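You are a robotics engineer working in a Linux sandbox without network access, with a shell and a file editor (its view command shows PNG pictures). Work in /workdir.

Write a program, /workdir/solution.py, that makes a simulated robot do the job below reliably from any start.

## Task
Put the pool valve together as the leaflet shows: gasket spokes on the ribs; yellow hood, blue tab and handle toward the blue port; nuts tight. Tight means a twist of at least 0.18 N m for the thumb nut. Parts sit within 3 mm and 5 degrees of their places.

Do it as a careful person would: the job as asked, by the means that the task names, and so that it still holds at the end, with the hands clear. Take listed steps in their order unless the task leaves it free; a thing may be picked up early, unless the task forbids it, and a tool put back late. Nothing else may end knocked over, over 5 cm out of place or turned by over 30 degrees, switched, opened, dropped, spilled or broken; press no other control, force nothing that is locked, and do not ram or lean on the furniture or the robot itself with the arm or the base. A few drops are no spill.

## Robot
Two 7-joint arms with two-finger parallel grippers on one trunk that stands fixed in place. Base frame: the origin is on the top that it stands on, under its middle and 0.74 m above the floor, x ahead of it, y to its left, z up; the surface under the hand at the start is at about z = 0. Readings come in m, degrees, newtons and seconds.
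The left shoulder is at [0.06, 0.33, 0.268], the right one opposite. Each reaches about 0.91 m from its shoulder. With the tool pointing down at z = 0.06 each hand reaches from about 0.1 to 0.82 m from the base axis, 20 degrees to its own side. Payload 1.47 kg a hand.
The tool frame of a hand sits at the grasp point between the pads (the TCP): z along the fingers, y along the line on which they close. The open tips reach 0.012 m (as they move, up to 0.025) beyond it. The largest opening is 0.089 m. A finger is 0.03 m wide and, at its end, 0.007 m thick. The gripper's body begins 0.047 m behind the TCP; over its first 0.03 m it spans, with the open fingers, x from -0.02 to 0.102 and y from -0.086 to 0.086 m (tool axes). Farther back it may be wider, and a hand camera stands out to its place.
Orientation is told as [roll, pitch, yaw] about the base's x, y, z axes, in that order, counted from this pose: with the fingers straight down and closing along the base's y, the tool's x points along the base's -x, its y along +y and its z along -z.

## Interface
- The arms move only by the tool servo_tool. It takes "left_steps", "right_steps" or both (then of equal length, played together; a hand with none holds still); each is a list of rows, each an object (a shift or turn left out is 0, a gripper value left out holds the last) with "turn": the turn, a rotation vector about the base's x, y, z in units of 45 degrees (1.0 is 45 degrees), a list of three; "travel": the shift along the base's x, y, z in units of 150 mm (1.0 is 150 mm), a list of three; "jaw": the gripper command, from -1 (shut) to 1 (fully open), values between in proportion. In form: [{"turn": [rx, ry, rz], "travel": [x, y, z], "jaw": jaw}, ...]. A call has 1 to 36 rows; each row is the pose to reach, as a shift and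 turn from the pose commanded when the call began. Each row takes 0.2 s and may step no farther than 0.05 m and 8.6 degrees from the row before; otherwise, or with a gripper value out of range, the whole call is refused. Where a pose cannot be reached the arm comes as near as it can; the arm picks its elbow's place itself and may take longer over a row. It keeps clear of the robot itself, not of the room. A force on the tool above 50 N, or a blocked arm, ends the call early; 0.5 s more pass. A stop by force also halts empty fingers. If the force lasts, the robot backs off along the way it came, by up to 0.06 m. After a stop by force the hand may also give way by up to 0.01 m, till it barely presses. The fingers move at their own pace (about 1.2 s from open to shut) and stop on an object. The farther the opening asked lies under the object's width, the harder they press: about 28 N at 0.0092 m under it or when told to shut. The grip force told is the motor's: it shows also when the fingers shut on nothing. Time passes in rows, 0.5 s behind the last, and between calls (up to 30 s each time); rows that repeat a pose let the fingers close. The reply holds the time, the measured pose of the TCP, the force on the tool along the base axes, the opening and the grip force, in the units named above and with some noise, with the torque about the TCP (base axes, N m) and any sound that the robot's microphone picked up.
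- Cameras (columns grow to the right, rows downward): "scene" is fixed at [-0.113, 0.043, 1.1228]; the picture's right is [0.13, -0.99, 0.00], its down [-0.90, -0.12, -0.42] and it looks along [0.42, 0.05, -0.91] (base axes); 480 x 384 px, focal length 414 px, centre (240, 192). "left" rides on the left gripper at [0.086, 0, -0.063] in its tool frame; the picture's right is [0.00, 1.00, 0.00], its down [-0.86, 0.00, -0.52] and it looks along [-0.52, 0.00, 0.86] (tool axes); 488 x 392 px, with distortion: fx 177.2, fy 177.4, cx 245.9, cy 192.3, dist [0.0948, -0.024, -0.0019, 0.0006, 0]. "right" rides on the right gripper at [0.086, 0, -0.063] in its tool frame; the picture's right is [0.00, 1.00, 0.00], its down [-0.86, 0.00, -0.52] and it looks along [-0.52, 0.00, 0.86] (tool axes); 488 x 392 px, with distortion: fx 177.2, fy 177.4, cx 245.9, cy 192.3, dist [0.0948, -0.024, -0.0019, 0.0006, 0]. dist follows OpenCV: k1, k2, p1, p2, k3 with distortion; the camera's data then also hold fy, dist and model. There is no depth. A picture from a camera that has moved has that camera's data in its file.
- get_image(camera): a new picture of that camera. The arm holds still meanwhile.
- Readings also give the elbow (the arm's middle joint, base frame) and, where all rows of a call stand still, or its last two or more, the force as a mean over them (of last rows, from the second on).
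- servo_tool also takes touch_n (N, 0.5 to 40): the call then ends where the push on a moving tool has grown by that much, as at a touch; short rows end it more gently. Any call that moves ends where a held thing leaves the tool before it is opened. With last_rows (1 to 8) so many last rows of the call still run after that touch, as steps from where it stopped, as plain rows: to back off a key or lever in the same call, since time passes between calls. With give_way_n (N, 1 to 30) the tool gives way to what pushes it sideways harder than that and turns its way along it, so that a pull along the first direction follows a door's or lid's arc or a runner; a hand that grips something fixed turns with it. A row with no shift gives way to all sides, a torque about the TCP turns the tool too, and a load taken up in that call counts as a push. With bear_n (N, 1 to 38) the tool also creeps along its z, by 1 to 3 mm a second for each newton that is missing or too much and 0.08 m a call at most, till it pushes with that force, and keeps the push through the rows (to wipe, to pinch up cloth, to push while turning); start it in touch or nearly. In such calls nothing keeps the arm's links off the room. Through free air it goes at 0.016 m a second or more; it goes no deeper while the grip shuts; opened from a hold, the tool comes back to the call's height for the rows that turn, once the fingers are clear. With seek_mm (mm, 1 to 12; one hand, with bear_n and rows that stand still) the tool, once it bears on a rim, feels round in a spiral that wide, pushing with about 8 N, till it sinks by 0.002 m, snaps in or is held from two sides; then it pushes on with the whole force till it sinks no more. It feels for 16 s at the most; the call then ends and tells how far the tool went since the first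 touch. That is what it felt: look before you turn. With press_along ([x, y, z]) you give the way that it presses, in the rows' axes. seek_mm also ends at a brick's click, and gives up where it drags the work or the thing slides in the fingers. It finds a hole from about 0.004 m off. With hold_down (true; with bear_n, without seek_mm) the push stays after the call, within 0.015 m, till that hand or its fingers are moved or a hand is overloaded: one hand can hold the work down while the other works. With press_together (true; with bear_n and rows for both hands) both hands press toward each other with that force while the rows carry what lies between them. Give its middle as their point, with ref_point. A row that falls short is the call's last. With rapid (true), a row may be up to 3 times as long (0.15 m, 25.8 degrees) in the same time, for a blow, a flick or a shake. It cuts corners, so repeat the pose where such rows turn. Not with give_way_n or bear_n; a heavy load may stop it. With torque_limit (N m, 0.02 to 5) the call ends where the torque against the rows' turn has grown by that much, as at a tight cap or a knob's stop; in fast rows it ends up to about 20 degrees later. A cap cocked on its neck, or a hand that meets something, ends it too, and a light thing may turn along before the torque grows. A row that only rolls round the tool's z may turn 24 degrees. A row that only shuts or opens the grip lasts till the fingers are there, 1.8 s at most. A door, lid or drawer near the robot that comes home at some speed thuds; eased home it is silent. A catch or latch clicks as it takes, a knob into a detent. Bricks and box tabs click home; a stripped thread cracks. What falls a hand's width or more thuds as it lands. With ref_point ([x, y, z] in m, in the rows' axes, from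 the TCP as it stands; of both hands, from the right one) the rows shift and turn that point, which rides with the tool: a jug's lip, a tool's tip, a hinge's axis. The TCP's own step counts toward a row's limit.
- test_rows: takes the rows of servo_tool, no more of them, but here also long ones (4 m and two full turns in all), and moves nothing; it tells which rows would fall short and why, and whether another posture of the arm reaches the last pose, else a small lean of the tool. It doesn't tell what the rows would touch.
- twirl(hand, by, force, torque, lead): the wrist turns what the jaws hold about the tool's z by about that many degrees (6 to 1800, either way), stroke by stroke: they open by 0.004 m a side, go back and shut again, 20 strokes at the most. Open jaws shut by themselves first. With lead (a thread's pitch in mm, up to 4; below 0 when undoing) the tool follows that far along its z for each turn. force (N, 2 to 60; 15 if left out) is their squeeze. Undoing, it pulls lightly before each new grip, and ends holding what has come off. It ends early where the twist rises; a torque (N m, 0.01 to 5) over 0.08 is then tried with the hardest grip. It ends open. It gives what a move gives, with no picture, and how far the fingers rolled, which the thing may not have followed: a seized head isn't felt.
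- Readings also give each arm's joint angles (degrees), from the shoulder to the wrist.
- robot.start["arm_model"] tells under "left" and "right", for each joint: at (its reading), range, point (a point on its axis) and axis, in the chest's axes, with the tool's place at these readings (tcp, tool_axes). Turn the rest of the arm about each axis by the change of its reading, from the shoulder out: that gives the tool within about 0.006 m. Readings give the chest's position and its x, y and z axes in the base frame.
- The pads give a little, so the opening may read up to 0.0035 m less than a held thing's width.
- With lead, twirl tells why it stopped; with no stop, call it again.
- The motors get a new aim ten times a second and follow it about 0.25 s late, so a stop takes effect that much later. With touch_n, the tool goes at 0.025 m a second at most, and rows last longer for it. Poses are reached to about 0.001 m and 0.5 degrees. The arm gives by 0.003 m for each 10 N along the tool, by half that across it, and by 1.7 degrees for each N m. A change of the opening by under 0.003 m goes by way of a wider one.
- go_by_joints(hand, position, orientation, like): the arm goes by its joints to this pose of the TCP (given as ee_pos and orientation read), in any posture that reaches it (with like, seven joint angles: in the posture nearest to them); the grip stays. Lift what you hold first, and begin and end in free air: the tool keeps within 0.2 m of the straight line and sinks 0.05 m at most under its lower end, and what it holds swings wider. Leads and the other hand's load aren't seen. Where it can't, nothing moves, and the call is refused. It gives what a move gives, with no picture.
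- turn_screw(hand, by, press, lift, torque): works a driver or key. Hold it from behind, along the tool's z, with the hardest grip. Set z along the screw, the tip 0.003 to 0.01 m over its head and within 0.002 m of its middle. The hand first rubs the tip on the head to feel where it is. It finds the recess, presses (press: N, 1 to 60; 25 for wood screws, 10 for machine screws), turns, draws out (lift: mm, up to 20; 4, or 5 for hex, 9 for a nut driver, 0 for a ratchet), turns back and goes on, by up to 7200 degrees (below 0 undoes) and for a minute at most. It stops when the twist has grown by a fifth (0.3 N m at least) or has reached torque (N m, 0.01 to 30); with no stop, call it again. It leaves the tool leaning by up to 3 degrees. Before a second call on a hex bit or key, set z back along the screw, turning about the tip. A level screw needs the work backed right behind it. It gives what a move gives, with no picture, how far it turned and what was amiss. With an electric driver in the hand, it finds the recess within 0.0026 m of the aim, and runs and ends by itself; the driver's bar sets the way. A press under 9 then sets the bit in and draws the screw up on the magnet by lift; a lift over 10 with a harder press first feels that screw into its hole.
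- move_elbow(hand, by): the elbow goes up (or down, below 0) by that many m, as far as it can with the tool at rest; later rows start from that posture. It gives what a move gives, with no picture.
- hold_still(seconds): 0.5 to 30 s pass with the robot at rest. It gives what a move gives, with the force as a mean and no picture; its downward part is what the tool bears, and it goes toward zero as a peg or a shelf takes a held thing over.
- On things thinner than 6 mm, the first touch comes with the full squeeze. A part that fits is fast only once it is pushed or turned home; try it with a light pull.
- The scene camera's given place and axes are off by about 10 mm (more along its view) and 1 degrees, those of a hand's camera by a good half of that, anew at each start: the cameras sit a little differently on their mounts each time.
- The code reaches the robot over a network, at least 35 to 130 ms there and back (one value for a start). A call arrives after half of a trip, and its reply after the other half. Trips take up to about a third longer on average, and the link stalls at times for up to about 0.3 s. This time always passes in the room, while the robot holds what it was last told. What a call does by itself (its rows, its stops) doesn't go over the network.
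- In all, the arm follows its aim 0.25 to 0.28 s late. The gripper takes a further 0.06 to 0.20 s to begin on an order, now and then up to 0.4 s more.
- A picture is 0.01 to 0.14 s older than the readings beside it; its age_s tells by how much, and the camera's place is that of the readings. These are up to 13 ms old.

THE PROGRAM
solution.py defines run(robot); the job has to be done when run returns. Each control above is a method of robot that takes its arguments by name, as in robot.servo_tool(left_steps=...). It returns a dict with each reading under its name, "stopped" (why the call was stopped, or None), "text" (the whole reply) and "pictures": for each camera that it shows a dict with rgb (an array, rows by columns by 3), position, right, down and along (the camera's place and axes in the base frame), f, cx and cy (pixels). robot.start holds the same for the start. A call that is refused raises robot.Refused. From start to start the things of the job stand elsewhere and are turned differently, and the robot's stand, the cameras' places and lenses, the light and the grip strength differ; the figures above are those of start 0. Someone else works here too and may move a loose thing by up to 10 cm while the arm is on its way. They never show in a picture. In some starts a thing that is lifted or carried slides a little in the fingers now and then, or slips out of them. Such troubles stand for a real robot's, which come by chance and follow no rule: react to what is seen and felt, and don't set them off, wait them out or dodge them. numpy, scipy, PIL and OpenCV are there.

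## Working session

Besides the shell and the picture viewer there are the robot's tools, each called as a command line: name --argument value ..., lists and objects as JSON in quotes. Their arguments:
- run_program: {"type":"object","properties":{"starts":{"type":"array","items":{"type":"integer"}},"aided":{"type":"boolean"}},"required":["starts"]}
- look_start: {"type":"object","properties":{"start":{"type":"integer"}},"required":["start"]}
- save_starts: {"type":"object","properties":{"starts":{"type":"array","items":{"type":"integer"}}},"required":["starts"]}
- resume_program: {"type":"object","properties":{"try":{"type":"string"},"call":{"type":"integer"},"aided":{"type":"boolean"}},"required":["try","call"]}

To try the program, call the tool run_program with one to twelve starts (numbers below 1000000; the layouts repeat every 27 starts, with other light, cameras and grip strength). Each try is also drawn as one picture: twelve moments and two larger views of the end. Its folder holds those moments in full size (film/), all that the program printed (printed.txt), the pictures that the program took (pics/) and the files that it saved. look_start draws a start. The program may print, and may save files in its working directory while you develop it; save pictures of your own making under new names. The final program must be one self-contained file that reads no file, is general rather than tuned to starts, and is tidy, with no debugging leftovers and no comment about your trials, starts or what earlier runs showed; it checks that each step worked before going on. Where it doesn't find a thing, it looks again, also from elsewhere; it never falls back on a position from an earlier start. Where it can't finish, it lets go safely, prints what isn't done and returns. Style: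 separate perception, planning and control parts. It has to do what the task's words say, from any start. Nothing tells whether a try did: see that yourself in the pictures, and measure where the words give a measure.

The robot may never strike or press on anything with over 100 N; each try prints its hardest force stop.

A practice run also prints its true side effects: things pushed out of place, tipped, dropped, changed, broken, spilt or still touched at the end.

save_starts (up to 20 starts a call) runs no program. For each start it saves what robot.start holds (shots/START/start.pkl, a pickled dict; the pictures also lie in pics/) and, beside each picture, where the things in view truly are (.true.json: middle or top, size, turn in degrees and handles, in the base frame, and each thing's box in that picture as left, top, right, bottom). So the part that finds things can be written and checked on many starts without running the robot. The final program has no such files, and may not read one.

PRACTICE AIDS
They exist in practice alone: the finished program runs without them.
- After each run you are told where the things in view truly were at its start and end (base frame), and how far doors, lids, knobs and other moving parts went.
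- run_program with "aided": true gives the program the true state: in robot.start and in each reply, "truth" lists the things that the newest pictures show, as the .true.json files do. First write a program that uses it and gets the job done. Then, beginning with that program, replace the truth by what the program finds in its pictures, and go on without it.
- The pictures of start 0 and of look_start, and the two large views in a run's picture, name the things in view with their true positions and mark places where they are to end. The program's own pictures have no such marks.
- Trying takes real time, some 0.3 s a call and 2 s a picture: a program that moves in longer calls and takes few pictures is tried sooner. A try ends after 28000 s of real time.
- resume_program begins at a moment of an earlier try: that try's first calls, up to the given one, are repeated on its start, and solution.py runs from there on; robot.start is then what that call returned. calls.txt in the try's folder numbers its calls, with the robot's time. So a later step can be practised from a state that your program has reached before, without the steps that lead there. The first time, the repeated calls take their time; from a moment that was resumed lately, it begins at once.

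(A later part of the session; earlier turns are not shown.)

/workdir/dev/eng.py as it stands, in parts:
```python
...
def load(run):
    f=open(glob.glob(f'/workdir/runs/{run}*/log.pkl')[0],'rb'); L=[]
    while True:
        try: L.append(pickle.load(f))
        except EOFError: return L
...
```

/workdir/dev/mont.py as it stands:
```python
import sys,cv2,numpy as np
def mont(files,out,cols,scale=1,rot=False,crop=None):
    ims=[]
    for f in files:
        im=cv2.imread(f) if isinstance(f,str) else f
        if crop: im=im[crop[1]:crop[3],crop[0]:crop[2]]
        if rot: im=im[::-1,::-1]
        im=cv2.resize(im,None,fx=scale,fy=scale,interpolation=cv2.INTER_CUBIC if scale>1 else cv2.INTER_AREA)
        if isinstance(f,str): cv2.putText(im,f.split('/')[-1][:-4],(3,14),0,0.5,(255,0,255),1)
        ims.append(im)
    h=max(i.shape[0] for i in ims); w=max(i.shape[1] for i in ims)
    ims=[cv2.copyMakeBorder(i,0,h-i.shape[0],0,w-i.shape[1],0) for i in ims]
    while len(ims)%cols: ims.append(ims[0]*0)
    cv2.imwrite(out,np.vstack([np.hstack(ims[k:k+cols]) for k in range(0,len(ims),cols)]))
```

```bash
cd /workdir && cat src/e_scene.py src/f_reach.py src/g_plan.py
```

```text
# ======================================================================================
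# Perception: what is where
# ======================================================================================

STOCK = {"leaflet": 1, "body": 1, "cover": 1, "rotor": 1, "gasket": 1, "handle": 1, "nut": 4, "washer": 1, "spring": 1, "pin": 1}
LOOK_ALIKES = (("leaflet",), ("body",), ("cover",), ("rotor",), ("gasket",), ("handle",), ("nut",), ("washer", "spring", "pin"))
FAINT = 0.3


class Thing:
    def __init__(self, kind, pose):
        self.kind, self.pose, self.placed, self.astray, self.bad_grips = kind, pose, False, False, []

    @property
    def middle(self):
        return self.pose(self.kind.shape.middle)


class Scene:
    """The things found so far, each where it was last seen."""

    def __init__(self, shoulders):
        self.fixtures = [(POLE, Pose())] + [(ARM_BASE, upright(*shoulder[:2])) for shoulder in shoulders]
        self.things, self.table = [], None

    def all(self, name):
        return [thing for thing in self.things if thing.kind.name == name]

    def one(self, name):
        return self.all(name)[0]

    def missing(self, names=STOCK):
        return [name for name in names if len(self.all(name)) < STOCK[name]]

    def solids(self, *without):
        return self.fixtures + [(thing.kind.shape, thing.pose) for thing in self.things if thing not in without]

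    def walls(self):
        """Bounds at the table's two ends, beyond which other furniture may stand."""
        if not self.table:
            return []
        low, high = self.table.span
        return [(WALL, upright(0, high + 0.015)), (WALL, upright(0, low - 0.315))]

    def finder(self, views, *without):
        return Finder(views, self.solids(*without), self.table)

    def take_stock(self, views, names=STOCK, box=WORK_AREA):
        """Adds those of the missing things that the views show."""
        for group in LOOK_ALIKES:
            sightings = [(rating, Thing(KINDS[name], pose)) for name in self.missing(names) if name in group
                         for rating, pose in self.finder(views).search(KINDS[name], box, STOCK[name] - len(self.all(name)))]
            for rating, thing in sorted(sightings, key=lambda sighting: -sighting[0]):
                taken = any(np.linalg.norm(thing.middle - other.middle) < 0.02 for other in self.things
                            if other.kind.name in group)
                if rating > FAINT and not taken and self.missing([thing.kind.name]):
                    note("stock", thing.kind.name, round(rating, 2), thing.pose)
                    thing.pose = thing.kind.canonical(thing.pose)
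                    self.things.append(thing)

    def refit(self, thing, views):
        near = self.finder(views, thing).nearest(thing.kind.shape, thing.middle * (1, 1, 0), 6)
        thing.pose = near.sight(thing.kind, thing.pose, stiffness((15, 15, 0.5, 0.2, 0.2, 5)), (6, 4, 2.5, 1.5))[1]

    def calibrate(self, views):
        """Fits the valve body and the cameras' mounts together; gives the share of edges found."""
        body, cameras = self.one("body"), list({id(view.camera): view.camera for view in views}.values())
        body.pose, support = fit(BODY, upright(*body.pose.p[:2], 0, body.pose.yaw), views,
                                 stiffness((10, 10, 0.02, 0.01, 0.01, 5)), self.solids(body), (5, 3, 2, 1.2, 0.8, 0.7), cameras)
        return support

# ======================================================================================
# Planning: where the arms can go, and by which way
# ======================================================================================


def stack(poses):
    return np.array([pose.p for pose in poses]), np.array([pose.R for pose in poses])


def facing(place, yaw, pitch=0.0):
    """A tool pose with the camera looking toward `yaw`; a positive pitch makes it look more steeply down."""
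    return Pose(place, rotation(Z, yaw) @ rotation(Y, pitch) @ DOWN)


def aimed_at(target, distance, yaw, pitch=0.0):
    """The tool pose that has a target in the middle of the picture."""
    tool = facing((0, 0, 0), yaw, pitch)
    return tool.shifted(target - (tool @ CAMERA)(distance * Z))


def drawn_back(tool, by):
    return tool.shifted(-by * tool.R[:, 2])


class Linkage:
    """The joints of one arm."""

    def __init__(self, model, chest):
        self.zero, self.range = np.array(model["at"]), np.array(model["range"])
        self.points, self.axes = chest(model["point"]), unit(np.array(model["axis"]) @ chest.R.T)
        self.tool, self.shoulder = chest @ Pose(model["tcp"], np.array(model["tool_axes"]).T), self.points[0]

    def forward(self, joints):
        """For rows of joint angles the tool's places and axes, and each joint's place and axis."""
        turns = np.radians(joints - self.zero)[..., None] * self.axes
        turns = Rotation.from_rotvec(turns.reshape(-1, 3)).as_matrix().reshape(-1, 7, 3, 3)
        R, p, points, axes = np.tile(np.eye(3), (len(turns), 1, 1)), 0, [], []
        for i in range(7):
            points.append(R @ self.points[i] + p)
            axes.append(R @ self.axes[i])
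            R = R @ turns[:, i]
            p = points[-1] - R @ self.points[i]
        return R @ self.tool.p + p, R @ self.tool.R, np.stack(points, 1), np.stack(axes, 1)

    def solve(self, poses):
        """Joint angles with the elbow up for tool poses, and how many degrees they leave to a limit."""
        p, R = stack(poses)
        out = p - 0.2 * R[:, :, 2] - self.shoulder
        heading = np.degrees(np.arctan2(out[:, 1], out[:, 0]))
        joints = np.tile([0.0, 0, 0, 110, 0, 70, 0], (len(p), 1))
        joints[:, 0] = heading * np.sign(self.axes[0, 2])
        _, near, _, axes = self.forward(joints)
        joints[:, 6] = np.einsum("ni,ni->n", Rotation.from_matrix(R @ near.transpose(0, 2, 1)).as_rotvec(True), axes[:, 6])
        for _ in range(40):
            at, near, points, axes = self.forward(joints)
            error = np.c_[p - at, 0.2 * Rotation.from_matrix(R @ near.transpose(0, 2, 1)).as_rotvec()]
            jacobian = np.concatenate([np.cross(axes, at[:, None] - points), 0.2 * axes], 2)
            upright_elbow = -0.3 * np.radians(joints) * (0, 0, 1, 0, 0.2, 0, 0)
            rest = error - np.einsum("nji,nj->ni", jacobian, upright_elbow)
            gram = jacobian.transpose(0, 2, 1) @ jacobian + 1e-5 * np.eye(6)
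            step = np.degrees(upright_elbow + (jacobian @ np.linalg.solve(gram, rest[..., None]))[..., 0])
            joints = joints + step * 20 / np.maximum(np.abs(step).max(1, keepdims=True), 20)
            joints[:, 6] = wrap(joints[:, 6])
            joints[:, :6] = np.clip(joints[:, :6], *self.range[:6].T)
            if np.abs(step).max() < 0.1:
                break
        room = np.minimum(joints - self.range[:, 0], self.range[:, 1] - joints).min(1)
        return joints, np.where(np.linalg.norm(error, axis=1) < MM, room, -1)

    def posture_gap(self, first, second):
        """How unlike two postures at one tool pose are; above 1 the elbow or the wrist is wound otherwise."""
        elbows = self.forward(np.array([first, second]))[2][:, 3]
        return max(np.linalg.norm(elbows[0] - elbows[1]) / 0.1, np.abs(first - second)[4:].max() / 45)

    def balls(self, joints):
        """Centres and radii of balls that cover the wrist, the forearm and the elbow."""
        points = self.forward(joints)[2]
        elbow, wrist, flange = points[:, 3], points[:, 5], points[:, 6]
        centres = [flange, (flange + wrist) / 2] + [wrist + share * (elbow - wrist) for share in (0, 0.25, 0.5, 0.75, 1)]
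        return np.stack(centres, 1), np.array([45, 62, 55, 55, 55, 60, 70]) * MM

    def clearances(self, joints, obstacles):
        """Per posture the arm's least distance to the table and to the obstacles other than its own base."""
        centres, radii = self.balls(joints)
        foreign = [(shape, pose) for shape, pose in obstacles if np.linalg.norm((pose.p - self.shoulder)[:2]) > 0.01]
        return np.minimum(clearances(centres, radii, foreign), (centres[..., 2] - radii).min(1) - RESTS_TOP)


@lru_cache(maxsize=None)
def hand_balls(gap):
    """Centres in the tool frame and radii of balls that cover the gripper and its camera."""
    inner, tip, balls = gap / 2 / MM, tip_reach(gap) / MM, []
    for s in (-1, 1):
        balls += [(x, s * (inner + y), tip - z, 0) for x in (-15, -7.5, 0, 7.5, 15) for y in (0, 7.5) for z in (0, 8, 20, 34)]
        balls += [(x, s * (inner + 12.5), tip - z, 0) for x in (-9, 0, 9) for z in (9, 24)]
        balls += [(x, s * (inner + 11), tip - 46, 8) for x in (-8, 8)]
        balls += [(0, s * (inner + 19), tip - 53, 10), (0, s * (inner + 26), tip - 61, 10), (0, s * (inner / 2 + 30), -65, 14)]
    balls += [(0, y, -69, 22) for y in (-30, -15, 0, 15, 30)] + [(0, 0, z, 48) for z in (-110, -145, -180)]
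    balls += [(86, 0, -65, 21), (65, 0, -92, 14), (-35, 0, -100, 26)]
    balls = np.array(balls) * MM
    return balls[:, :3], balls[:, 3]


class Cloud:
    """An obstacle made of balls."""

    def __init__(self, centres, radii):
        self.centres, self.radii = centres, radii
        self.corners = np.vstack([centres - radii[:, None], centres + radii[:, None]])

    def distance(self, points):
        return (np.linalg.norm(points[:, None] - self.centres, axis=2) - self.radii).min(1)


def arm_cloud(linkage, joints, tool, gap):
    """The room that a hand and its arm take up."""
    (hand, hand_radii), (arm, arm_radii) = hand_balls(round(gap, 3)), linkage.balls(joints[None])
    return Cloud(np.vstack([tool(hand), arm[0]]), np.r_[hand_radii, arm_radii]), Pose()


def clearances(centres, radii, obstacles, enough=0.04):
    """Per row of balls the least distance to the (shape, pose) obstacles, counted up to `enough`."""
    result = np.full(centres.shape[:2], enough)
    radii = np.broadcast_to(radii, result.shape)
    for shape, pose in obstacles:
        local = pose.inv(centres)
        box = np.maximum(local - shape.corners.max(0), shape.corners.min(0) - local).max(2)
        near = box - radii < enough
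        if near.any():
            distance = np.maximum(shape.distance(local[near]), box[near])
            result[near] = np.minimum(result[near], distance - radii[near])
    return result.min(1)


def carried(poses, points):
    """Tool-frame points at each of the tool poses."""
    p, R = stack(poses)
    return points @ R.transpose(0, 2, 1) + p[:, None]


def hand_clearances(poses, gap, obstacles):
    centres, radii = hand_balls(round(gap, 3))
    return clearances(carried(poses, centres), radii, obstacles)


def hand_heights(poses, gap):
    centres, radii = hand_balls(round(gap, 3))
    return (carried(poses, centres)[..., 2] - radii).min(1)


def strains(linkage, poses, obstacles):
    """Per tool pose a cost that grows toward the arm's limits, and is infinite where the arm cannot be."""
    joints, room = linkage.solve(poses)
    free = linkage.clearances(joints, obstacles)
    cost = ramp(room, 45, 5) + ramp(free, 0.04, 0.01) + 0.5 * ramp(joints[:, 3], 70, 30) + 0.001 * np.abs(joints[:, 6])
    return np.where((room > 5) & (free > 0.01), cost, np.inf)


def swing(linkage, start, goal, gap, load, obstacles, floor):
    """A way between two tool poses: up, round by the joints as low over the floor as is safe, and down.

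    `load` holds tool-frame points of what is carried. Gives the poses on the way and the
    joint angles at the two ends of the swing.
    """
    centres, radii = hand_balls(round(gap, 3))
    centres, radii = np.vstack([centres, load]), np.r_[radii, np.zeros(len(load))]
    shares, best = np.linspace(0, 1, 25), (-np.inf, None, None)
    for height in np.arange(min(start.p[2], goal.p[2]), max(start.p[2], goal.p[2], 0.42) + 0.01, 0.02):
        ends = [pose.shifted(Z * max(0, height - pose.p[2])) for pose in (start, goal)]
        joints = linkage.solve(ends)[0]
        between = joints[0] + shares[:, None] * (joints[1] - joints[0])
        p, R = linkage.forward(between)[:2]
        p[:, 2] = ends[0].p[2] + shares * (ends[1].p[2] - ends[0].p[2])
        way = [ends[0]] + [Pose(*pose) for pose in zip(p[1:-1], R[1:-1])] + [ends[1]]
        points = carried(way, centres)
        free = np.minimum.reduce([clearances(points, radii, obstacles), linkage.clearances(between, obstacles),
                                  (points[..., 2] - radii).min(1) - floor])
        from_ends = np.linalg.norm(points - points[[0, -1], None], axis=3).max(2)
        wanted = np.minimum(0.025, (free[[0, -1], None] - 0.002 + 0.1 * from_ends).min(0))
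        spare = (free - wanted).min()
        if spare > best[0]:
            best = spare, way + [goal], joints
        if spare >= 0:
            break
    return best[1:]

# ======================================================================================
# Planning: how to hold each part, and where it goes
# ======================================================================================

HOVER = 0.07
AROUND = [(np.array([*polar(1, turn), 0]), np.array([*polar(1, turn + 90), 0])) for turn in range(0, 180, 15)]


class Grip:
    """A way to hold a thing: the tool's pose in the thing's frame, and the width between the pads."""

    def __init__(self, tool, point, width, opening, cost):
        self.tool, self.point, self.width, self.opening, self.cost = tool, point, width, opening, cost


def pinches(point, closing, down, width, play, depth, leans=(0,), rise=15.0, cost=0.0):
    """Grips round a point (mm), with the camera on either side and the tool leaning about the closing line.

    The pads' lowest corner passes the point by `depth`; at the point their edge lies at most `rise` higher.
    """
    grips = []
    for y in (closing, -closing):
        for lean in leans:
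            z = rotation(y, lean) @ down
            x, sine, cosine = np.cross(y, z), np.sin(np.radians(abs(lean))), np.cos(np.radians(lean))
            along = min(15.0, rise / max(sine, 1e-6))
            edge = np.add(point, (depth - along * sine) * down) + (15 - along) * np.sign(lean) * x
            place = edge * MM - tip_reach(width * MM) * z
            grips.append(Grip(Pose(place, np.c_[x, y, z]), np.multiply(point, MM), width * MM, (width + play) * MM,
                              cost + abs(lean) / 30))
    return grips


def round_pinches(height, width, play, depth, leans, rise=15.0, cost=0.0):
    return [grip for _, closing in AROUND
            for grip in pinches((0, 0, height), closing, -Z, width, play, depth, leans, rise, cost)]


def slanted_pinches(height, width):
    """Grips that serve a short cylinder both when it stands and when it lies."""
    return [grip for out, closing in AROUND[::6] for side in (-1, 1) for end in (-1, 1)
            for grip in pinches((0, 0, height), closing, unit(side * out + end * Z), width, 14, 0.5, cost=2.0)]


@lru_cache(maxsize=None)
def grips_for(name):
    few, many = (0, -15, 15), (0, -15, 15, -28, 28)
    if name == "gasket":
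        return [grip for turn in range(0, 360, 60) for grip in pinches(
            (*polar(30, turn), 4), np.array([*polar(1, turn + 90), 0]), -Z, 7.1, 7.5, 2.7, few)]
    if name == "rotor":
        return pinches((0, 0, 79), Y, -Z, 7.6, 24, 9, many) + round_pinches(50, 17.8, 20, 14, (0, -20, 20, -40, 40), cost=1.0)
    if name == "washer":
        return round_pinches(3, 34, 16, 1.8, many, rise=1.8)
    if name == "spring":
        return round_pinches(12, 30, 16, 6, many, rise=5) + slanted_pinches(12, 30)
    if name == "cover":
        return round_pinches(26, 48, 22, 13, many)
    if name == "nut":
        return round_pinches(11.5, 25.2, 16, 7, many, rise=5) + slanted_pinches(11.5, 25.2)
    if name == "handle":
        return [grip for x, cost in ((-4, 0), (32, 0.6)) for grip in pinches((x, 0, 12), Y, -Z, 24.4, 18, 8, many, cost=cost)] + [
            grip for x, z, width, cost in ((33, 12, 21.5, 0), (95, 17, 15.5, 0.6)) for side in (-Y, Y)
            for grip in pinches((x, 0, z), Z, side, width, 18, 8, many, cost=cost)]
    return [grip for down in (X, Y, -X, -Y) for grip in pinches((0, 0, -16), np.cross(Z, down), down, 16, 8, 3)]


class Seat:
    """Where a part belongs on the valve, and the way along which it gets there from `run` m before."""

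    def __init__(self, name, pose, run, way=-Z, drop=0.0):
        self.kind, self.pose, self.run, self.way, self.drop = KINDS[name], pose, run, way, drop

    @property
    def poses(self):
        """All the poses of the part that come to the same."""
        return [self.pose @ upright(0, 0, 0, turn) for turn in range(0, 360, self.kind.period or 15)]

    def miss(self, pose):
        """By how many m and degrees a part at this pose is off the seat."""
        local = self.pose.inv @ pose
        twist = abs(wrap(local.yaw, self.kind.period)) if self.kind.period else 0.0
        return np.linalg.norm(local.p), np.hypot(local.tilt, twist)


def seats_on(body):
    """The leaflet's steps in their order; x of the body points to its blue port."""
    def at(height, place=(0, 0)):
        return body @ Pose(np.array([place[0], place[1], height]) * MM)

    return [Seat("gasket", at(50), 0.044), Seat("rotor", at(58), 0.036), Seat("washer", at(76.3), 0.079, drop=0.004),
            Seat("spring", at(82.3), 0.073), Seat("cover", at(85), 0.07),
            *[Seat("nut", at(93.3, stud), 0.02) for stud in STUDS], Seat("handle", at(125), 0.03),
            Seat("pin", at(137.4, (0, -12.2)) @ Pose(R=rotation(X, -90)), 0.038, way=body.R @ Y)]


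class Planner:
    """Rates one arm's poses among the obstacles; a cost is infinite where something cannot be done."""

    def __init__(self, linkage, obstacles, table):
        self.linkage, self.obstacles, self.table = linkage, obstacles, table

    def costs(self, tools, gap, backs, least=0.8 * MM):
        """Per tool pose the cost of being there and of backing away from it by its vector."""
        tools, backs = np.array(tools), np.broadcast_to(backs, (len(tools), 3))
        line = [[tool.shifted(share * back) for tool, back in zip(tools, backs)] for share in (0, 0.2, 0.5, 1)]
        free = np.min([hand_clearances(poses, gap, self.obstacles) for poses in line], axis=0)
        lean = np.array([180 - tool.tilt for tool in tools])
        costs = np.where((free > least) & (hand_heights(tools, gap) > 0.5 * MM) & (lean < 65),
                         ramp(free, least + 0.007, least) + lean / 40, np.inf)
        fine = np.flatnonzero(np.isfinite(costs))
        if len(fine):
            ends = [poses[i] for poses in (line[0], line[-1]) for i in fine]
            costs[fine] += strains(self.linkage, ends, self.obstacles).reshape(2, -1).max(0)
        return costs

    def pick_costs(self, pose, grips):
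        costs = np.array([grip.cost for grip in grips])
        for opening in {grip.opening for grip in grips}:
            group = [i for i, grip in enumerate(grips) if grip.opening == opening]
            tools = [pose @ grips[i].tool for i in group]
            costs[group] += self.costs(tools, opening, [-HOVER * tool.R[:, 2] for tool in tools])
            points = carried(tools, hand_balls(round(opening, 3))[0])
            near_rest = ramp(self.table.from_rests(points), 0.012, 0.002) * (points[..., 2] < RESTS_TOP)
            costs[group] += near_rest.sum(1) / 8
        return costs

    def best_placing(self, holds, gap, goals, back):
        """The cost and the best of a thing's goals, when the tool has the pose `holds` in the thing's frame."""
        costs = self.costs([goal @ holds for goal in goals], gap, back)
        return costs.min(), goals[costs.argmin()]

    def best_look(self, poses, gap=FULL_GAP):
        """The first of the poses that is easy to reach, else the easiest, else None."""
        costs = self.costs(poses, gap, 0.02 * Z, least=0.012) - [(180 - pose.tilt) / 40 for pose in poses]
        return poses[(np.maximum(costs, 0.6) + 0.01 * np.arange(len(poses))).argmin()] if np.isfinite(costs.min()) else None


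def best_transfer(planner, pose, grips, goals, back):
    """The cost of the cheapest grip that serves both to pick a thing and to bring it to a goal, and that grip."""
    costs, best = planner.pick_costs(pose, grips), (np.inf, None)
    for i in np.argsort(costs)[:40]:
        if costs[i] < best[0] - 0.3:
            total = costs[i] + planner.best_placing(grips[i].tool, grips[i].opening, goals, back)[0]
            best = min(best, (total, grips[i]), key=lambda option: option[0])
    return best


def grips_agree(first, second):
    """Whether two hands can hold a thing at once with these grips, and each can come and go."""
    for staying, moving in ((first, second), (second, first)):
        centres, radii = hand_balls(round(staying.width + 0.006, 3))
        line = [drawn_back(moving.tool, by) for by in (0, 0.015, 0.04)]
        if hand_clearances(line, moving.opening, [(Cloud(centres, radii), staying.tool)]).min() < 0.005:
            return False
    return angle_between(first.tool.R[:, 2], second.tool.R[:, 2]) > 70


def best_meeting(giver, taker, given, taken, near):
    """The cost and the pose of a thing at which two hands, leaning evenly, can both hold it."""
    down = unit(given.R[:, 2] + taken.R[:, 2])
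    level = Rotation.align_vectors([-Z], [down])[0].as_matrix()
    across = level @ (taken.R[:, 2] - given.R[:, 2])
    square_on = np.degrees(np.arctan2(*(giver.linkage.shoulder - taker.linkage.shoulder)[1::-1]) - np.arctan2(across[1], across[0]))
    poses = [Pose((x, y, z), rotation(Z, square_on + turn) @ level) for x in (0.3, 0.38, 0.46) for y in (-0.12, 0, 0.12)
             for z in (0.12, 0.2) for turn in (0, -25, 25)]
    costs = np.array([np.linalg.norm(pose.p - near) + 4 * pose.p[2] for pose in poses])
    for planner, holds in ((giver, given), (taker, taken)):
        tools = [pose @ holds for pose in poses]
        costs += planner.costs(tools, 0.045, [-HOVER * tool.R[:, 2] for tool in tools], least=0.03)
    costs[clearances(carried(poses, HANDLE.corners), 0.0, giver.obstacles) < 0.02] = np.inf
    return costs.min(), poses[costs.argmin()]


def free_spots(planner, kind, near, count=3):
    """Places on the bare table where a thing may be set down, those near a point first."""
    spots = table_grid(WORK_AREA, 0.02).reshape(-1, 3)
    reach = np.linalg.norm((spots - planner.linkage.shoulder)[:, :2], axis=1)
    rim = (kind.shape.radius + 0.035) * np.array([(*polar(r, turn), 0) for r in (0, 0.5, 1) for turn in range(0, 360, 30)])
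    around = spots[:, None] + rim + 0.005 * Z
    fine = (reach > 0.25) & (reach < 0.55) & (planner.table.inside(spots) > 0.15) & (spots[:, 0] > 0.15)
    fine[fine] = (planner.table.from_rests(around[fine]).min(1) > 0.008) & (clearances(around[fine], 0.0, planner.obstacles) > 0.01)
    return sorted(spots[fine], key=lambda spot: np.linalg.norm(spot - near))[:count]
```

```bash
cd /workdir && cat dev/build.py dev/devtail.py dev/eng.py dev/show.sh; ls runs; ls; ls runs/011_start0; tail -20 runs/011_start0/calls.txt
```

```text
import glob,sys,re
src=''.join(open(f).read()+'\n' for f in sorted(glob.glob('/workdir/src/[a-z]_*.py')))
if 'final' in sys.argv:
    import ast
    lines=src.split('\n'); drop=set()
    for n in ast.walk(ast.parse(src)):
        if isinstance(n,ast.Expr) and isinstance(n.value,ast.Call) and getattr(n.value.func,'id','')=='note': drop|=set(range(n.lineno-1,n.end_lineno))
    src='\n'.join(l for i,l in enumerate(lines) if i not in drop).rstrip()+'\n'
else:
    for extra in sys.argv[1:]:
        if extra.startswith('resume='):
            run,call=extra[7:].split(':'); src+='RESUME=%r\n'%glob.glob(f'/workdir/runs/{run}*/state_{call}.pkl')[0]
        elif extra.startswith('stop='): src+='STOP_AT=%s\n'%extra[5:]
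        else: src+=open(extra).read()
    src+=open('/workdir/dev/devtail.py').read()
compile(src,'solution.py','exec'); open('/workdir/solution.py','w').write(src); print(len(src.split('\n')),'lines')


# ---- development only ----
import pickle, time, traceback
_CLOCK = [0.0]
def _ps(a):
    if isinstance(a, Pose): return '(%.1f %.1f %.1f y%.1f t%.1f)' % (*(a.p * 1e3), a.yaw, a.tilt)
    if isinstance(a, (float, np.floating)): return '%.4g' % a
    if isinstance(a, np.ndarray): return np.array2string(a, precision=4 if np.abs(a).max(initial=0) < 1 else 2, suppress_small=True, max_line_width=300)
    return str(a)
_TRUTH = []
def note(*a):
    extra = ''
    poses = [x for x in a if isinstance(x, Pose)]
    if len(a) > 1 and isinstance(a[1], str) and a[1] in KINDS and poses:
        mid = poses[0](KINDS[a[1]].shape.middle)
        c = [t for t in _TRUTH if t['name'].split()[-1] == a[1]]
        if c:
            t = min(c, key=lambda t: np.linalg.norm(t['centre'] - mid))
            extra = '| err %s true y%.0f t%.0f' % (np.round((mid - t['centre']) * 1e3, 1), t['yaw'], t['tilt'])
    print('%6.1f' % _CLOCK[0], *[_ps(x) for x in a], extra, file=_NOTES, flush=True)
_NOTES = open('notes.txt', 'w')
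class _Recorder:
    def __init__(s, robot):
        s._r = robot; s.start = robot.start; s.Refused = robot.Refused; s._f = open('log.pkl', 'wb'); s._n = 0
        pickle.dump(('start', {}, dict(robot.start)), s._f)
    def __getattr__(s, name):
        def call(**kw):
            s._n += 1
            try: r = getattr(s._r, name)(**kw)
            except s.Refused as e:
                pickle.dump((name, kw, 'REFUSED ' + str(e)), s._f); s._f.flush(); note('REFUSED', s._n, name, e); raise
            pickle.dump((name, kw, dict(r)), s._f); s._f.flush()
            _CLOCK[0] = r.get('clock', _CLOCK[0])
            if name == 'get_image':
                note('  picture', s._n, kw['camera'])
                t = r.get('truth') or []
                _TRUTH[:] = t.get('things', []) if isinstance(t, dict) else t
            elif r.get('stopped') or 'sound' in r.get('text', ''): note('   call', s._n, name, r.get('stopped'), [l for l in r['text'].split('\n') if 'sound' in l])
            return r
        return call
_run = run
def run(robot):
    t = time.time(); c = time.process_time()
    try: _run(_Recorder(robot))
    except Exception: print(traceback.format_exc()[-700:]); traceback.print_exc(file=_NOTES)
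    note('END real', time.time() - t, 'cpu', time.process_time() - c); print('END clock %.0f real %.0f' % (_CLOCK[0], time.time() - t))
def _save_state(F, name):
    sc = F.scene
    pickle.dump(dict(things=[(t.kind.name, t.pose.p, t.pose.R, t.placed) for t in sc.things], table=dict(vars(sc.table)),
                     cams=[(a.camera.mount.p, a.camera.mount.R, a.camera.table_tint) for a in F.place.arms],
                     model=F.robot.start['arm_model']), open(name, 'wb'))
def _load_state(F, name):
    S = pickle.load(open(name, 'rb')); sc = F.scene
    for n, p, R, placed in S['things']:
        t = Thing(KINDS[n], Pose(p, R)); t.placed = placed; sc.things.append(t)
    sc.table = Table.__new__(Table); vars(sc.table).update(S['table'])
    for a, (p, R, tint) in zip(F.place.arms, S['cams']): a.camera.mount, a.camera.table_tint = Pose(p, R), tint
_fit_part = Fitter.fit_part
def _fit_part_saving(F, seat):
    done = sum(t.placed for t in F.scene.things)
    index = [np.allclose(s.pose.p, seat.pose.p) for s in seats_on(F.scene.one('body').pose)].index(True)
    if index < done and globals().get('RESUME'): return
    if index >= globals().get('STOP_AT', 99): raise SystemError('stop')
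    _save_state(F, 'state_%d.pkl' % F.robot._n); note('STEP', index, seat.kind.name, 'after call', F.robot._n)
    _fit_part(F, seat)
Fitter.fit_part = _fit_part_saving
if globals().get('RESUME'):
    _init = Fitter.__init__
    def _init2(F, robot):
        robot.start = dict(robot.start); robot.start.setdefault('arm_model', pickle.load(open(RESUME, 'rb'))['model'])
        robot._n = int(RESUME.split('_')[-1][:-4])
        _init(F, robot); _load_state(F, RESUME)
    Fitter.__init__ = _init2; Workplace.survey = lambda s: None
import glob,json,sys,time,pickle
sys.path.append('/workdir/dev')
for _f in sorted(glob.glob('/workdir/src/[a-z]_*.py')): exec(compile(open(_f).read(),_f,'exec'))
from mont import mont
np.set_printoptions(suppress=True,linewidth=200,precision=2)
def tp(r,s): return Pose(r[s+'_ee_pos'],Rotation.from_euler('xyz',r[s+'_orientation'],degrees=True).as_matrix()@np.diag([-1,1,-1]))
def ps(p): return '(%.1f %.1f %.1f y%.1f t%.1f)'%(*(p.p*1e3),p.yaw,p.tilt)
def overlay(v,items,scale=5,pad=12,box=None,gamma=0.8,rot=True,screens=(),dot=14):
    T=[Trace(s,p,v,screens,2) for s,p in items]; px=np.vstack([t.pixels for t in T]+[np.zeros((0,2))])
    if box is None:
        if not len(px): return np.zeros((50,50,3),np.uint8)
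        box=[*np.maximum(px.min(0)-pad,0).astype(int),*np.minimum(px.max(0)+pad,v.size).astype(int)]
    im=(255*(v.image[box[1]:box[3],box[0]:box[2],::-1]/255)**gamma).astype(np.uint8)
    if scale>50: scale=scale/max(im.shape)
    im=cv2.resize(im,None,fx=scale,fy=scale,interpolation=cv2.INTER_CUBIC)
    for p in px:
        q=((p-box[:2]+0.5)*scale-0.5); cv2.circle(im,tuple((q*16).astype(int)),dot,(0,255,0),-1,cv2.LINE_AA,4)
    return im[::-1,::-1].copy() if rot else im
FULL=[0,0,488,392]
NAMES={'spoked gasket':'gasket','valve rotor':'rotor','thrust washer':'washer','valve spring':'spring','valve cover':'cover','thumb nut':'nut','valve handle':'handle','handle pin':'pin','leaflet':'leaflet'}
def truth(n):
    T={}
    for f in glob.glob(f'/workdir/shots/{n}/pics/*.true.json'):
        for t in json.load(open(f))['things']: T[t['name'],tuple(t['centre'])]=t
    return list(T.values())
def note(*a):
    def f(a):
        if isinstance(a,Pose): return ps(a)
        if isinstance(a,(float,np.floating)): return '%.4g'%a
        if isinstance(a,np.ndarray): return np.array2string(a,precision=4 if np.abs(a).max(initial=0)<1 else 2,suppress_small=True,max_line_width=300)
        return str(a)
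    if LOUD[0]: print(*[f(x) for x in a],flush=True)
LOUD=[True]
def load(run):
    f=open(glob.glob(f'/workdir/runs/{run}*/log.pkl')[0],'rb'); L=[]
    while True:
        try: L.append(pickle.load(f))
        except EOFError: return L
def all_truth(n):
    T={}
    for m in (n%27,n%27+27):
        for t in truth(m): T.setdefault((t['name'],tuple(np.round(t['centre'],2))),t)
    return list(T.values())
def compare(scene,n):
    T=all_truth(n); out=[]
    for th in scene.things:
        c=[t for t in T if NAMES.get(t['name'])==th.kind.name]
        if c:
            t=min(c,key=lambda t:np.linalg.norm(t['centre']-th.middle)); out.append('%s %.0f/%.0f'%(th.kind.name[:4],1e3*np.linalg.norm(t['centre']-th.middle),th.pose.tilt-t['tilt']))
    return ' '.join(out)+' MISSING '+str(scene.missing())
def state(run,call):
    """A Fitter with the saved state, its arms as after that call, and the log."""
    L=load(run); S=pickle.load(open(glob.glob(f'/workdir/runs/{run}*/state_{call}.pkl')[0],'rb'))
    class R: start=dict(L[0][2],arm_model=S['model'])
    F=Fitter(R); sc=F.scene
    for n,p,Rm,placed in S['things']:
        t=Thing(KINDS[n],Pose(p,Rm)); t.placed=placed; sc.things.append(t)
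    sc.table=Table.__new__(Table); vars(sc.table).update(S['table'])
    for a,(p,Rm,tint) in zip(F.place.arms,S['cams']): a.camera.mount,a.camera.table_tint=Pose(p,Rm),tint
    return F,L
def view_at(F,L,n,first=0):
    nm,kw,r=L[n-first]; a=F.place.arms[kw['camera']=='right']; a.read(L[n-first-1][2])
    v=View(r['pictures'][a.side],a.camera,a.tool,a.gap); v.truth=r.get('truth'); return v
#!/bin/bash
# show.sh RUN [from-pattern] : the notes, shortened
f=$(ls -d /workdir/runs/$1*/ | tail -1)notes.txt
sed -n "/${2:-STEP}/,\$p" $f | grep -v "picture\|stock\| call .*changed by as much" | sed -E 's/stopped in row [0-9]+ \([a-z]+ hand\): //; s/the force on the tool changed by as much as was asked/TOUCH/; s/; the commanded pose.*(got|one)//; s/ +/ /g; s/\[ /[/g; s/ None//' | grep -v "${3:-zzzz}" | cut -c1-${W:-230}
003_start0
004_start0
005_start16
006_start12
007_start22
008_start10
008_start11
008_start18
008_start5
009_start0
010_start0
011_start0
dev
pics
runs
shots
solution.py
src
start0
calls.txt
film
film.png
log.pkl
notes.txt
pics
printed.txt
solution.py
state_101.pkl
state_125.pkl
state_149.pkl
state_74.pkl
143 240.0 s servo_tool
144 243.9 s servo_tool
145 245.2 s servo_tool
146 246.8 s servo_tool
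147 248.4 s servo_tool
148 249.5 s hold_still
149 249.6 s get_image
150 250.8 s servo_tool
151 255.3 s go_by_joints
152 256.7 s servo_tool
153 257.8 s hold_still
154 257.9 s get_image
155 263.0 s servo_tool
156 266.6 s servo_tool
157 267.7 s hold_still
158 267.8 s get_image
159 270.0 s servo_tool
160 272.5 s servo_tool
161 273.6 s servo_tool
162 275.7 s servo_tool
```

View /workdir/runs/011_start0/film.png

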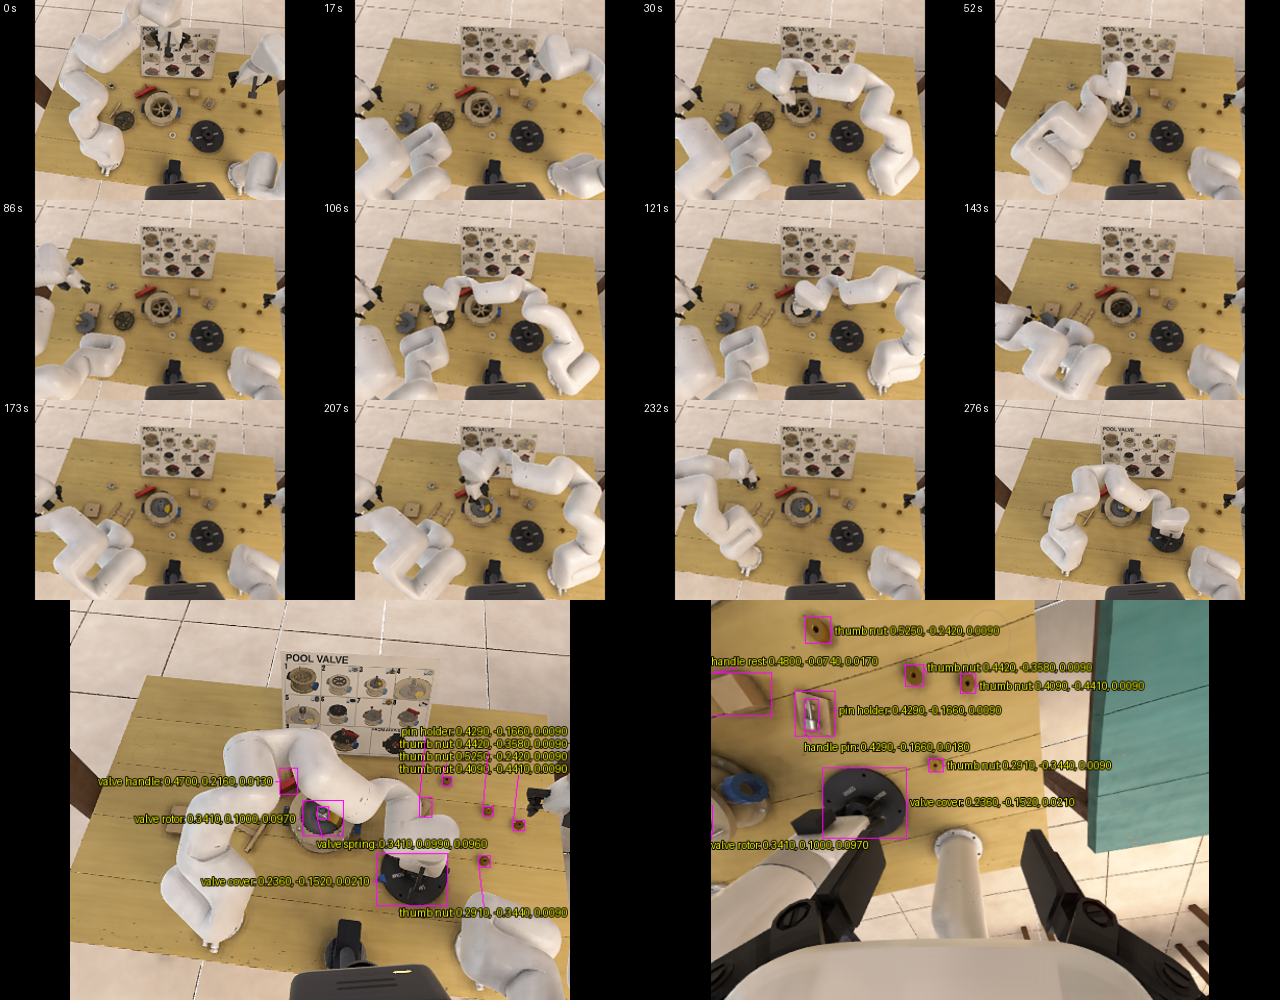

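```bash
cd /workdir && bash dev/show.sh 011 STEP | tail -60; cat runs/011_start0/printed.txt | tail -30; python3 - <<'E'
import json,glob
for f in sorted(glob.glob('shots/0/pics/*.true.json'))[:3]:
    for t in json.load(open(f))['things']: print({k:v for k,v in t.items() if k!='box'})
    print()
E
```

```text
 173.3 travel left (185.1 546.5 300.0 y60.0 t175.0) [0.0006 0.2 ] [-59. -51. -1. 146. -0. 80. 0.] [-60. -51. -0. 146. -0. 80. -0.] 
 177.3 travel right (210.1 30.7 107.0 y100.2 t169.3) [0.0011 0.367 ] [18. -6. 54. 143. -10. 41. -22.] [72. -8. 1. 140. -14. 49. -19.] 
 178.4 track washer 0.7865 (220.1 23.2 -1.2 y2.3 t1.9) | err [0.1 -0.7 -1.2] true y65 t0
 181.9 travel right (203.2 26.3 95.1 y-179.5 t164.8) [0.0013 0.268 ] [30. -5. 44. 147. -20. 36. -90.] [73. -10. 1. 145. -21. 44. -90.] 
 183.0 track washer 0.7752 (221.0 23.3 -1.7 y1.6 t1.2) | err [0.9 -0.7 -1.7] true y65 t0
 183.0 close washer 0.777 (220.1 23.4 -0.9 y0.7 t1.0) | err [0.1 -0.6 -0.9] true y65 t0
 187.5 settled [-0.0001 -0.0004 -0.0003] [0.1193 -0.0071 0.0938] 
 188.6 at grip [0.0485 0.4532 0.3782] 
 190.0 clasp washer 0.0336 0.034 [0.2 0.07 0.44] 
 196.0 travel right (339.2 98.6 213.0 y60.1 t165.0) [0.0004 0.3164] [29. 25. 35. 90. -13. 86. 7.] [57. 21. 0. 90. -1. 84. -3.] 
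 197.1 regard washer 0.7471 (339.6 99.6 183.8 y-120.1 t0.5) [-0.2558 -0.092 0.2386] [-0.2591 -0.3149 0.0681] | err [-0.4 -0.4 -1.2] true y-55 t1
 200.5 settled [-0.0003 0.0001 -0.0001] [-0.0063 0.1661 -0.1121] 
 204.2 insert -0.00115 [0.71 0.14 -1.15] [-0.1 0.3 0.3] 
 209.8 INSPECT washer 0.87 (340.8 100.5 78.5 y-120.1 t2.4) [0. 2.43] | err [-0.1 -0.4 0.5] true y-54 t0
 209.8 STEP 3 spring after call 125 
 209.8 choose spring (467.2 413.4 -0.6 y0.0 t1.8) [(0.94, 'left'), (inf, 'right')] | err [-0.5 -0.4 -0.6] true y89 t0
 214.7 travel right (301.6 -394.7 300.0 y-15.0 t175.0) [0.0003 0.2378] [-17. -51. 1. 146. 1. 80. -1.] [-15. -51. -0. 146. -0. 80. -0.] 
 218.1 travel left (470.2 415.1 110.1 y95.0 t178.2) [0.001 0.3279] [-49. 3. 38. 135. -2. 44. 84.] [-12. 2. 0. 136. 1. 44. 83.] 
 219.2 track spring 0.8493 (468.2 413.5 -1.3 y-2.1 t2.4) | err [0.4 -0. -1.3] true y89 t0
 223.0 travel left (469.9 417.3 99.4 y15.0 t177.6) [0.0004 0.138 ] [-50. 4. 37. 136. -1. 42. 3.] [-13. 3. 0. 136. 3. 42. 0.] 
 224.1 track spring 0.746 (466.1 413.9 -3.2 y-0.9 t0.3) | err [-1.9 -0. -3.2] true y89 t0
 224.1 close spring 0.8242 (467.9 414.1 -0.2 y-17.0 t2.2) | err [0.2 0.5 -0.3] true y89 t0
 229.5 settled [0.0005 0. -0.0002] [0.0925 -0.1114 0.1 ] 
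 230.6 at grip [0.221 -0.4683 0.4942] 
 232.0 clasp spring 0.03 0.03 [-0.12 0.05 0.19] 
 236.5 travel left (340.1 100.1 211.1 y-45.3 t179.7) [0.0023 0.3837] [-19. -33. 52. 138. 28. 67. -29.] [39. -20. -0. 139. 0. 60. -6.] 
 237.6 regard spring 0.8578 (338.0 100.3 177.7 y-60.1 t0.4) [-1.46 0.04 2.46] [-0.4488 -0.1241 0.0018] | err [-0.9 1.3 -3.3] true y30 t2
 240.0 settled [0.0002 -0.0002 -0.0003] [0.0368 0.0362 -0.1491] 
 243.9 insert -0.0004542 [0.1357 0.5039 -0.4542] [-0.5 -0.8 0.4] TOUCH 
 249.5 INSPECT spring 0.8751 (341.1 100.0 82.4 y-60.2 t1.6) [0. 1.58] | err [0.3 0.8 -1.6] true y30 t0
 249.5 STEP 4 cover after call 149 
 249.5 choose cover (239.2 -159.1 -0.3 y109.8 t0.2) [(0.6, 'left'), (1.29, 'right')] | err [0.4 0.3 -0.8] true y110 t0
 256.7 travel left (239.0 -159.6 115.7 y89.8 t179.8) [0.0008 0.2794] [68. 18. 3. 114. -2. 49. 161.] [70. 13. -0. 110. -0. 58. 160.] 
 257.8 track cover 0.9401 (238.2 -160.1 -1.5 y109.8 t0.1) | err [-0.4 -0.5 -2. ] true y110 t0
 266.6 travel left (238.4 -160.0 104.5 y169.8 t179.9) [0.0003 0.2993] [30. 25. 44. 114. -22. 50. -104.] [70. 19. 0. 115. 0. 47. -120.] 
 267.7 track cover 0.9269 (238.7 -159.9 -1.7 y109.8 t0.1) | err [-0.1 -0.4 -2.2] true y110 t0
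 267.7 close cover 0.928 (238.4 -160.0 -1.4 y109.8 t0.0) | err [-0.3 -0.5 -1.9] true y110 t0
 272.5 settled [-0.0004 0.0001 0. ] [-0.1154 0.0989 -0.0892] 
 273.6 at grip [0.66 0.31 1.01] 
 275.7 clasp cover 0.0519 0.048 [-0.06 -0.1 0.55] 
Traceback (most recent call last):
 File "solution.py", line 1594, in run
 try: _run(_Recorder(robot))
 ~~~~^^^^^^^^^^^^^^^^^^
 File "solution.py", line 1547, in run
 Fitter(robot).assemble()
 ~~~~~~~~~~~~~~~~~~~~~~^^
 File "solution.py", line 1543, in assemble
 self.fit_part(seat)
 ~~~~~~~~~~~~~^^^^^^
 File "solution.py", line 1615, in _fit_part_saving
 _fit_part(F, seat)
 ~~~~~~~~~^^^^^^^^^
 File "solution.py", line 1530, in fit_part
 self.pick(arm, thing, grip)
 ~~~~~~~~~^^^^^^^^^^^^^^^^^^
 File "solution.py", line 1478, in pick
 raise Setback(f"the fingers missed the {thing.kind.name}")
<run_path>.Setback: the fingers missed the cover
 275.7 END real 206 cpu 4.536 
Traceback (most recent call last):
  File "solution.py", line 1594, in run
    try: _run(_Recorder(robot))
         ~~~~^^^^^^^^^^^^^^^^^^
  File "solution.py", line 1547, in run
    Fitter(robot).assemble()
    ~~~~~~~~~~~~~~~~~~~~~~^^
  File "solution.py", line 1543, in assemble
    self.fit_part(seat)
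    ~~~~~~~~~~~~~^^^^^^
  File "solution.py", line 1615, in _fit_part_saving
    _fit_part(F, seat)
    ~~~~~~~~~^^^^^^^^^
  File "solution.py", line 1530, in fit_part
    self.pick(arm, thing, grip)
    ~~~~~~~~~^^^^^^^^^^^^^^^^^^
  File "solution.py", line 1478, in pick
    raise Setback(f"the fingers missed the {thing.kind.name}")
<run_path>.Setback: the fingers missed the cover

END clock 276 real 206
{'name': 'spoked gasket', 'centre': [0.263, 0.294, 0.016], 'size': [0.113, 0.113, 0.008], 'yaw': -37.0, 'tilt': 7, 'foot_top_z': [0.003, 0.028]}
{'name': 'thrust washer', 'centre': [0.22, 0.024, 0.003], 'size': [0.034, 0.034, 0.006], 'yaw': 65.0, 'tilt': 0, 'foot_top_z': [0.0, 0.006]}
{'name': 'valve spring', 'centre': [0.468, 0.414, 0.012], 'size': [0.031, 0.031, 0.024], 'yaw': 89.0, 'tilt': 0, 'foot_top_z': [0.0, 0.024]}
{'name': 'valve cover', 'centre': [0.236, -0.152, 0.021], 'size': [0.192, 0.176, 0.041], 'yaw': 110.0, 'tilt': 0, 'foot_top_z': [0.0, 0.041]}
{'name': 'valve handle', 'centre': [0.47, 0.216, 0.013], 'size': [0.132, 0.025, 0.06], 'yaw': -53.0, 'tilt': 90, 'foot_top_z': [0.0, 0.025]}
{'name': 'handle pin', 'centre': [0.429, -0.166, 0.018], 'size': [0.016, 0.016, 0.047], 'yaw': -118.0, 'tilt': 90, 'foot_top_z': [0.01, 0.026]}
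{'name': 'thumb nut', 'centre': [0.409, -0.441, 0.009], 'size': [0.026, 0.026, 0.017], 'yaw': -94.0, 'tilt': 0, 'foot_top_z': [0.0, 0.017]}
{'name': 'thumb nut', 'centre': [0.525, -0.242, 0.009], 'size': [0.026, 0.026, 0.017], 'yaw': 28.0, 'tilt': 0, 'foot_top_z': [0.0, 0.017]}
{'name': 'thumb nut', 'centre': [0.442, -0.358, 0.009], 'size': [0.026, 0.026, 0.017], 'yaw': 146.0, 'tilt': 0, 'foot_top_z': [0.0, 0.017]}
{'name': 'thumb nut', 'centre': [0.291, -0.344, 0.009], 'size': [0.026, 0.026, 0.017], 'yaw': -170.0, 'tilt': 0, 'foot_top_z': [0.0, 0.017]}
{'name': 'leaflet', 'centre': [0.676, 0.046, 0.133], 'size': [0.42, 0.193, 0.265], 'yaw': -86.0, 'tilt': 0, 'foot_top_z': [0.0, 0.265]}
{'name': 'pin holder', 'centre': [0.429, -0.166, 0.009], 'size': [0.05, 0.06, 0.018], 'yaw': -118.0, 'tilt': 0, 'foot_top_z': [0.0, 0.018]}
{'name': 'handle rest', 'centre': [0.48, -0.074, 0.017], 'size': [0.05, 0.044, 0.033], 'yaw': -90.0, 'tilt': 0, 'foot_top_z': [0.0, 0.033]}

{'name': 'spoked gasket', 'centre': [0.263, 0.294, 0.016], 'size': [0.113, 0.113, 0.008], 'yaw': -37.0, 'tilt': 7, 'foot_top_z': [0.003, 0.028]}
{'name': 'thrust washer', 'centre': [0.22, 0.024, 0.003], 'size': [0.034, 0.034, 0.006], 'yaw': 65.0, 'tilt': 0, 'foot_top_z': [0.0, 0.006]}
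{'name': 'valve spring', 'centre': [0.468, 0.414, 0.012], 'size': [0.031, 0.031, 0.024], 'yaw': 89.0, 'tilt': 0, 'foot_top_z': [0.0, 0.024]}
{'name': 'valve cover', 'centre': [0.236, -0.152, 0.021], 'size': [0.192, 0.176, 0.041], 'yaw': 110.0, 'tilt': 0, 'foot_top_z': [0.0, 0.041]}
{'name': 'valve handle', 'centre': [0.47, 0.216, 0.013], 'size': [0.132, 0.025, 0.06], 'yaw': -53.0, 'tilt': 90, 'foot_top_z': [0.0, 0.025]}
{'name': 'handle pin', 'centre': [0.429, -0.166, 0.018], 'size': [0.016, 0.016, 0.047], 'yaw': -118.0, 'tilt': 90, 'foot_top_z': [0.01, 0.026]}
{'name': 'thumb nut', 'centre': [0.409, -0.441, 0.009], 'size': [0.026, 0.026, 0.017], 'yaw': -94.0, 'tilt': 0, 'foot_top_z': [0.0, 0.017]}
{'name': 'thumb nut', 'centre': [0.525, -0.242, 0.009], 'size': [0.026, 0.026, 0.017], 'yaw': 28.0, 'tilt': 0, 'foot_top_z': [0.0, 0.017]}
{'name': 'thumb nut', 'centre': [0.442, -0.358, 0.009], 'size': [0.026, 0.026, 0.017], 'yaw': 146.0, 'tilt': 0, 'foot_top_z': [0.0, 0.017]}
{'name': 'thumb nut', 'centre': [0.291, -0.344, 0.009], 'size': [0.026, 0.026, 0.017], 'yaw': -170.0, 'tilt': 0, 'foot_top_z': [0.0, 0.017]}
{'name': 'leaflet', 'centre': [0.676, 0.046, 0.133], 'size': [0.42, 0.193, 0.265], 'yaw': -86.0, 'tilt': 0, 'foot_top_z': [0.0, 0.265]}
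{'name': 'pin holder', 'centre': [0.429, -0.166, 0.009], 'size': [0.05, 0.06, 0.018], 'yaw': -118.0, 'tilt': 0, 'foot_top_z': [0.0, 0.018]}
{'name': 'handle rest', 'centre': [0.48, -0.074, 0.017], 'size': [0.05, 0.044, 0.033], 'yaw': -90.0, 'tilt': 0, 'foot_top_z': [0.0, 0.033]}

{'name': 'spoked gasket', 'centre': [0.263, 0.294, 0.016], 'size': [0.113, 0.113, 0.008], 'yaw': -37.0, 'tilt': 7, 'foot_top_z': [0.003, 0.028]}
{'name': 'thrust washer', 'centre': [0.22, 0.024, 0.003], 'size': [0.034, 0.034, 0.006], 'yaw': 65.0, 'tilt': 0, 'foot_top_z': [0.0, 0.006]}
{'name': 'valve spring', 'centre': [0.468, 0.414, 0.012], 'size': [0.031, 0.031, 0.024], 'yaw': 89.0, 'tilt': 0, 'foot_top_z': [0.0, 0.024]}
{'name': 'valve cover', 'centre': [0.236, -0.152, 0.021], 'size': [0.192, 0.176, 0.041], 'yaw': 110.0, 'tilt': 0, 'foot_top_z': [0.0, 0.041]}
{'name': 'valve handle', 'centre': [0.47, 0.216, 0.013], 'size': [0.132, 0.025, 0.06], 'yaw': -53.0, 'tilt': 90, 'foot_top_z': [0.0, 0.025]}
{'name': 'handle pin', 'centre': [0.429, -0.166, 0.018], 'size': [0.016, 0.016, 0.047], 'yaw': -118.0, 'tilt': 90, 'foot_top_z': [0.01, 0.026]}
{'name': 'thumb nut', 'centre': [0.409, -0.441, 0.009], 'size': [0.026, 0.026, 0.017], 'yaw': -94.0, 'tilt': 0, 'foot_top_z': [0.0, 0.017]}
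{'name': 'thumb nut', 'centre': [0.525, -0.242, 0.009], 'size': [0.026, 0.026, 0.017], 'yaw': 28.0, 'tilt': 0, 'foot_top_z': [0.0, 0.017]}
{'name': 'thumb nut', 'centre': [0.442, -0.358, 0.009], 'size': [0.026, 0.026, 0.017], 'yaw': 146.0, 'tilt': 0, 'foot_top_z': [0.0, 0.017]}
{'name': 'thumb nut', 'centre': [0.291, -0.344, 0.009], 'size': [0.026, 0.026, 0.017], 'yaw': -170.0, 'tilt': 0, 'foot_top_z': [0.0, 0.017]}
{'name': 'leaflet', 'centre': [0.676, 0.046, 0.133], 'size': [0.42, 0.193, 0.265], 'yaw': -86.0, 'tilt': 0, 'foot_top_z': [0.0, 0.265]}
{'name': 'pin holder', 'centre': [0.429, -0.166, 0.009], 'size': [0.05, 0.06, 0.018], 'yaw': -118.0, 'tilt': 0, 'foot_top_z': [0.0, 0.018]}
{'name': 'handle rest', 'centre': [0.48, -0.074, 0.017], 'size': [0.05, 0.044, 0.033], 'yaw': -90.0, 'tilt': 0, 'foot_top_z': [0.0, 0.033]}
```

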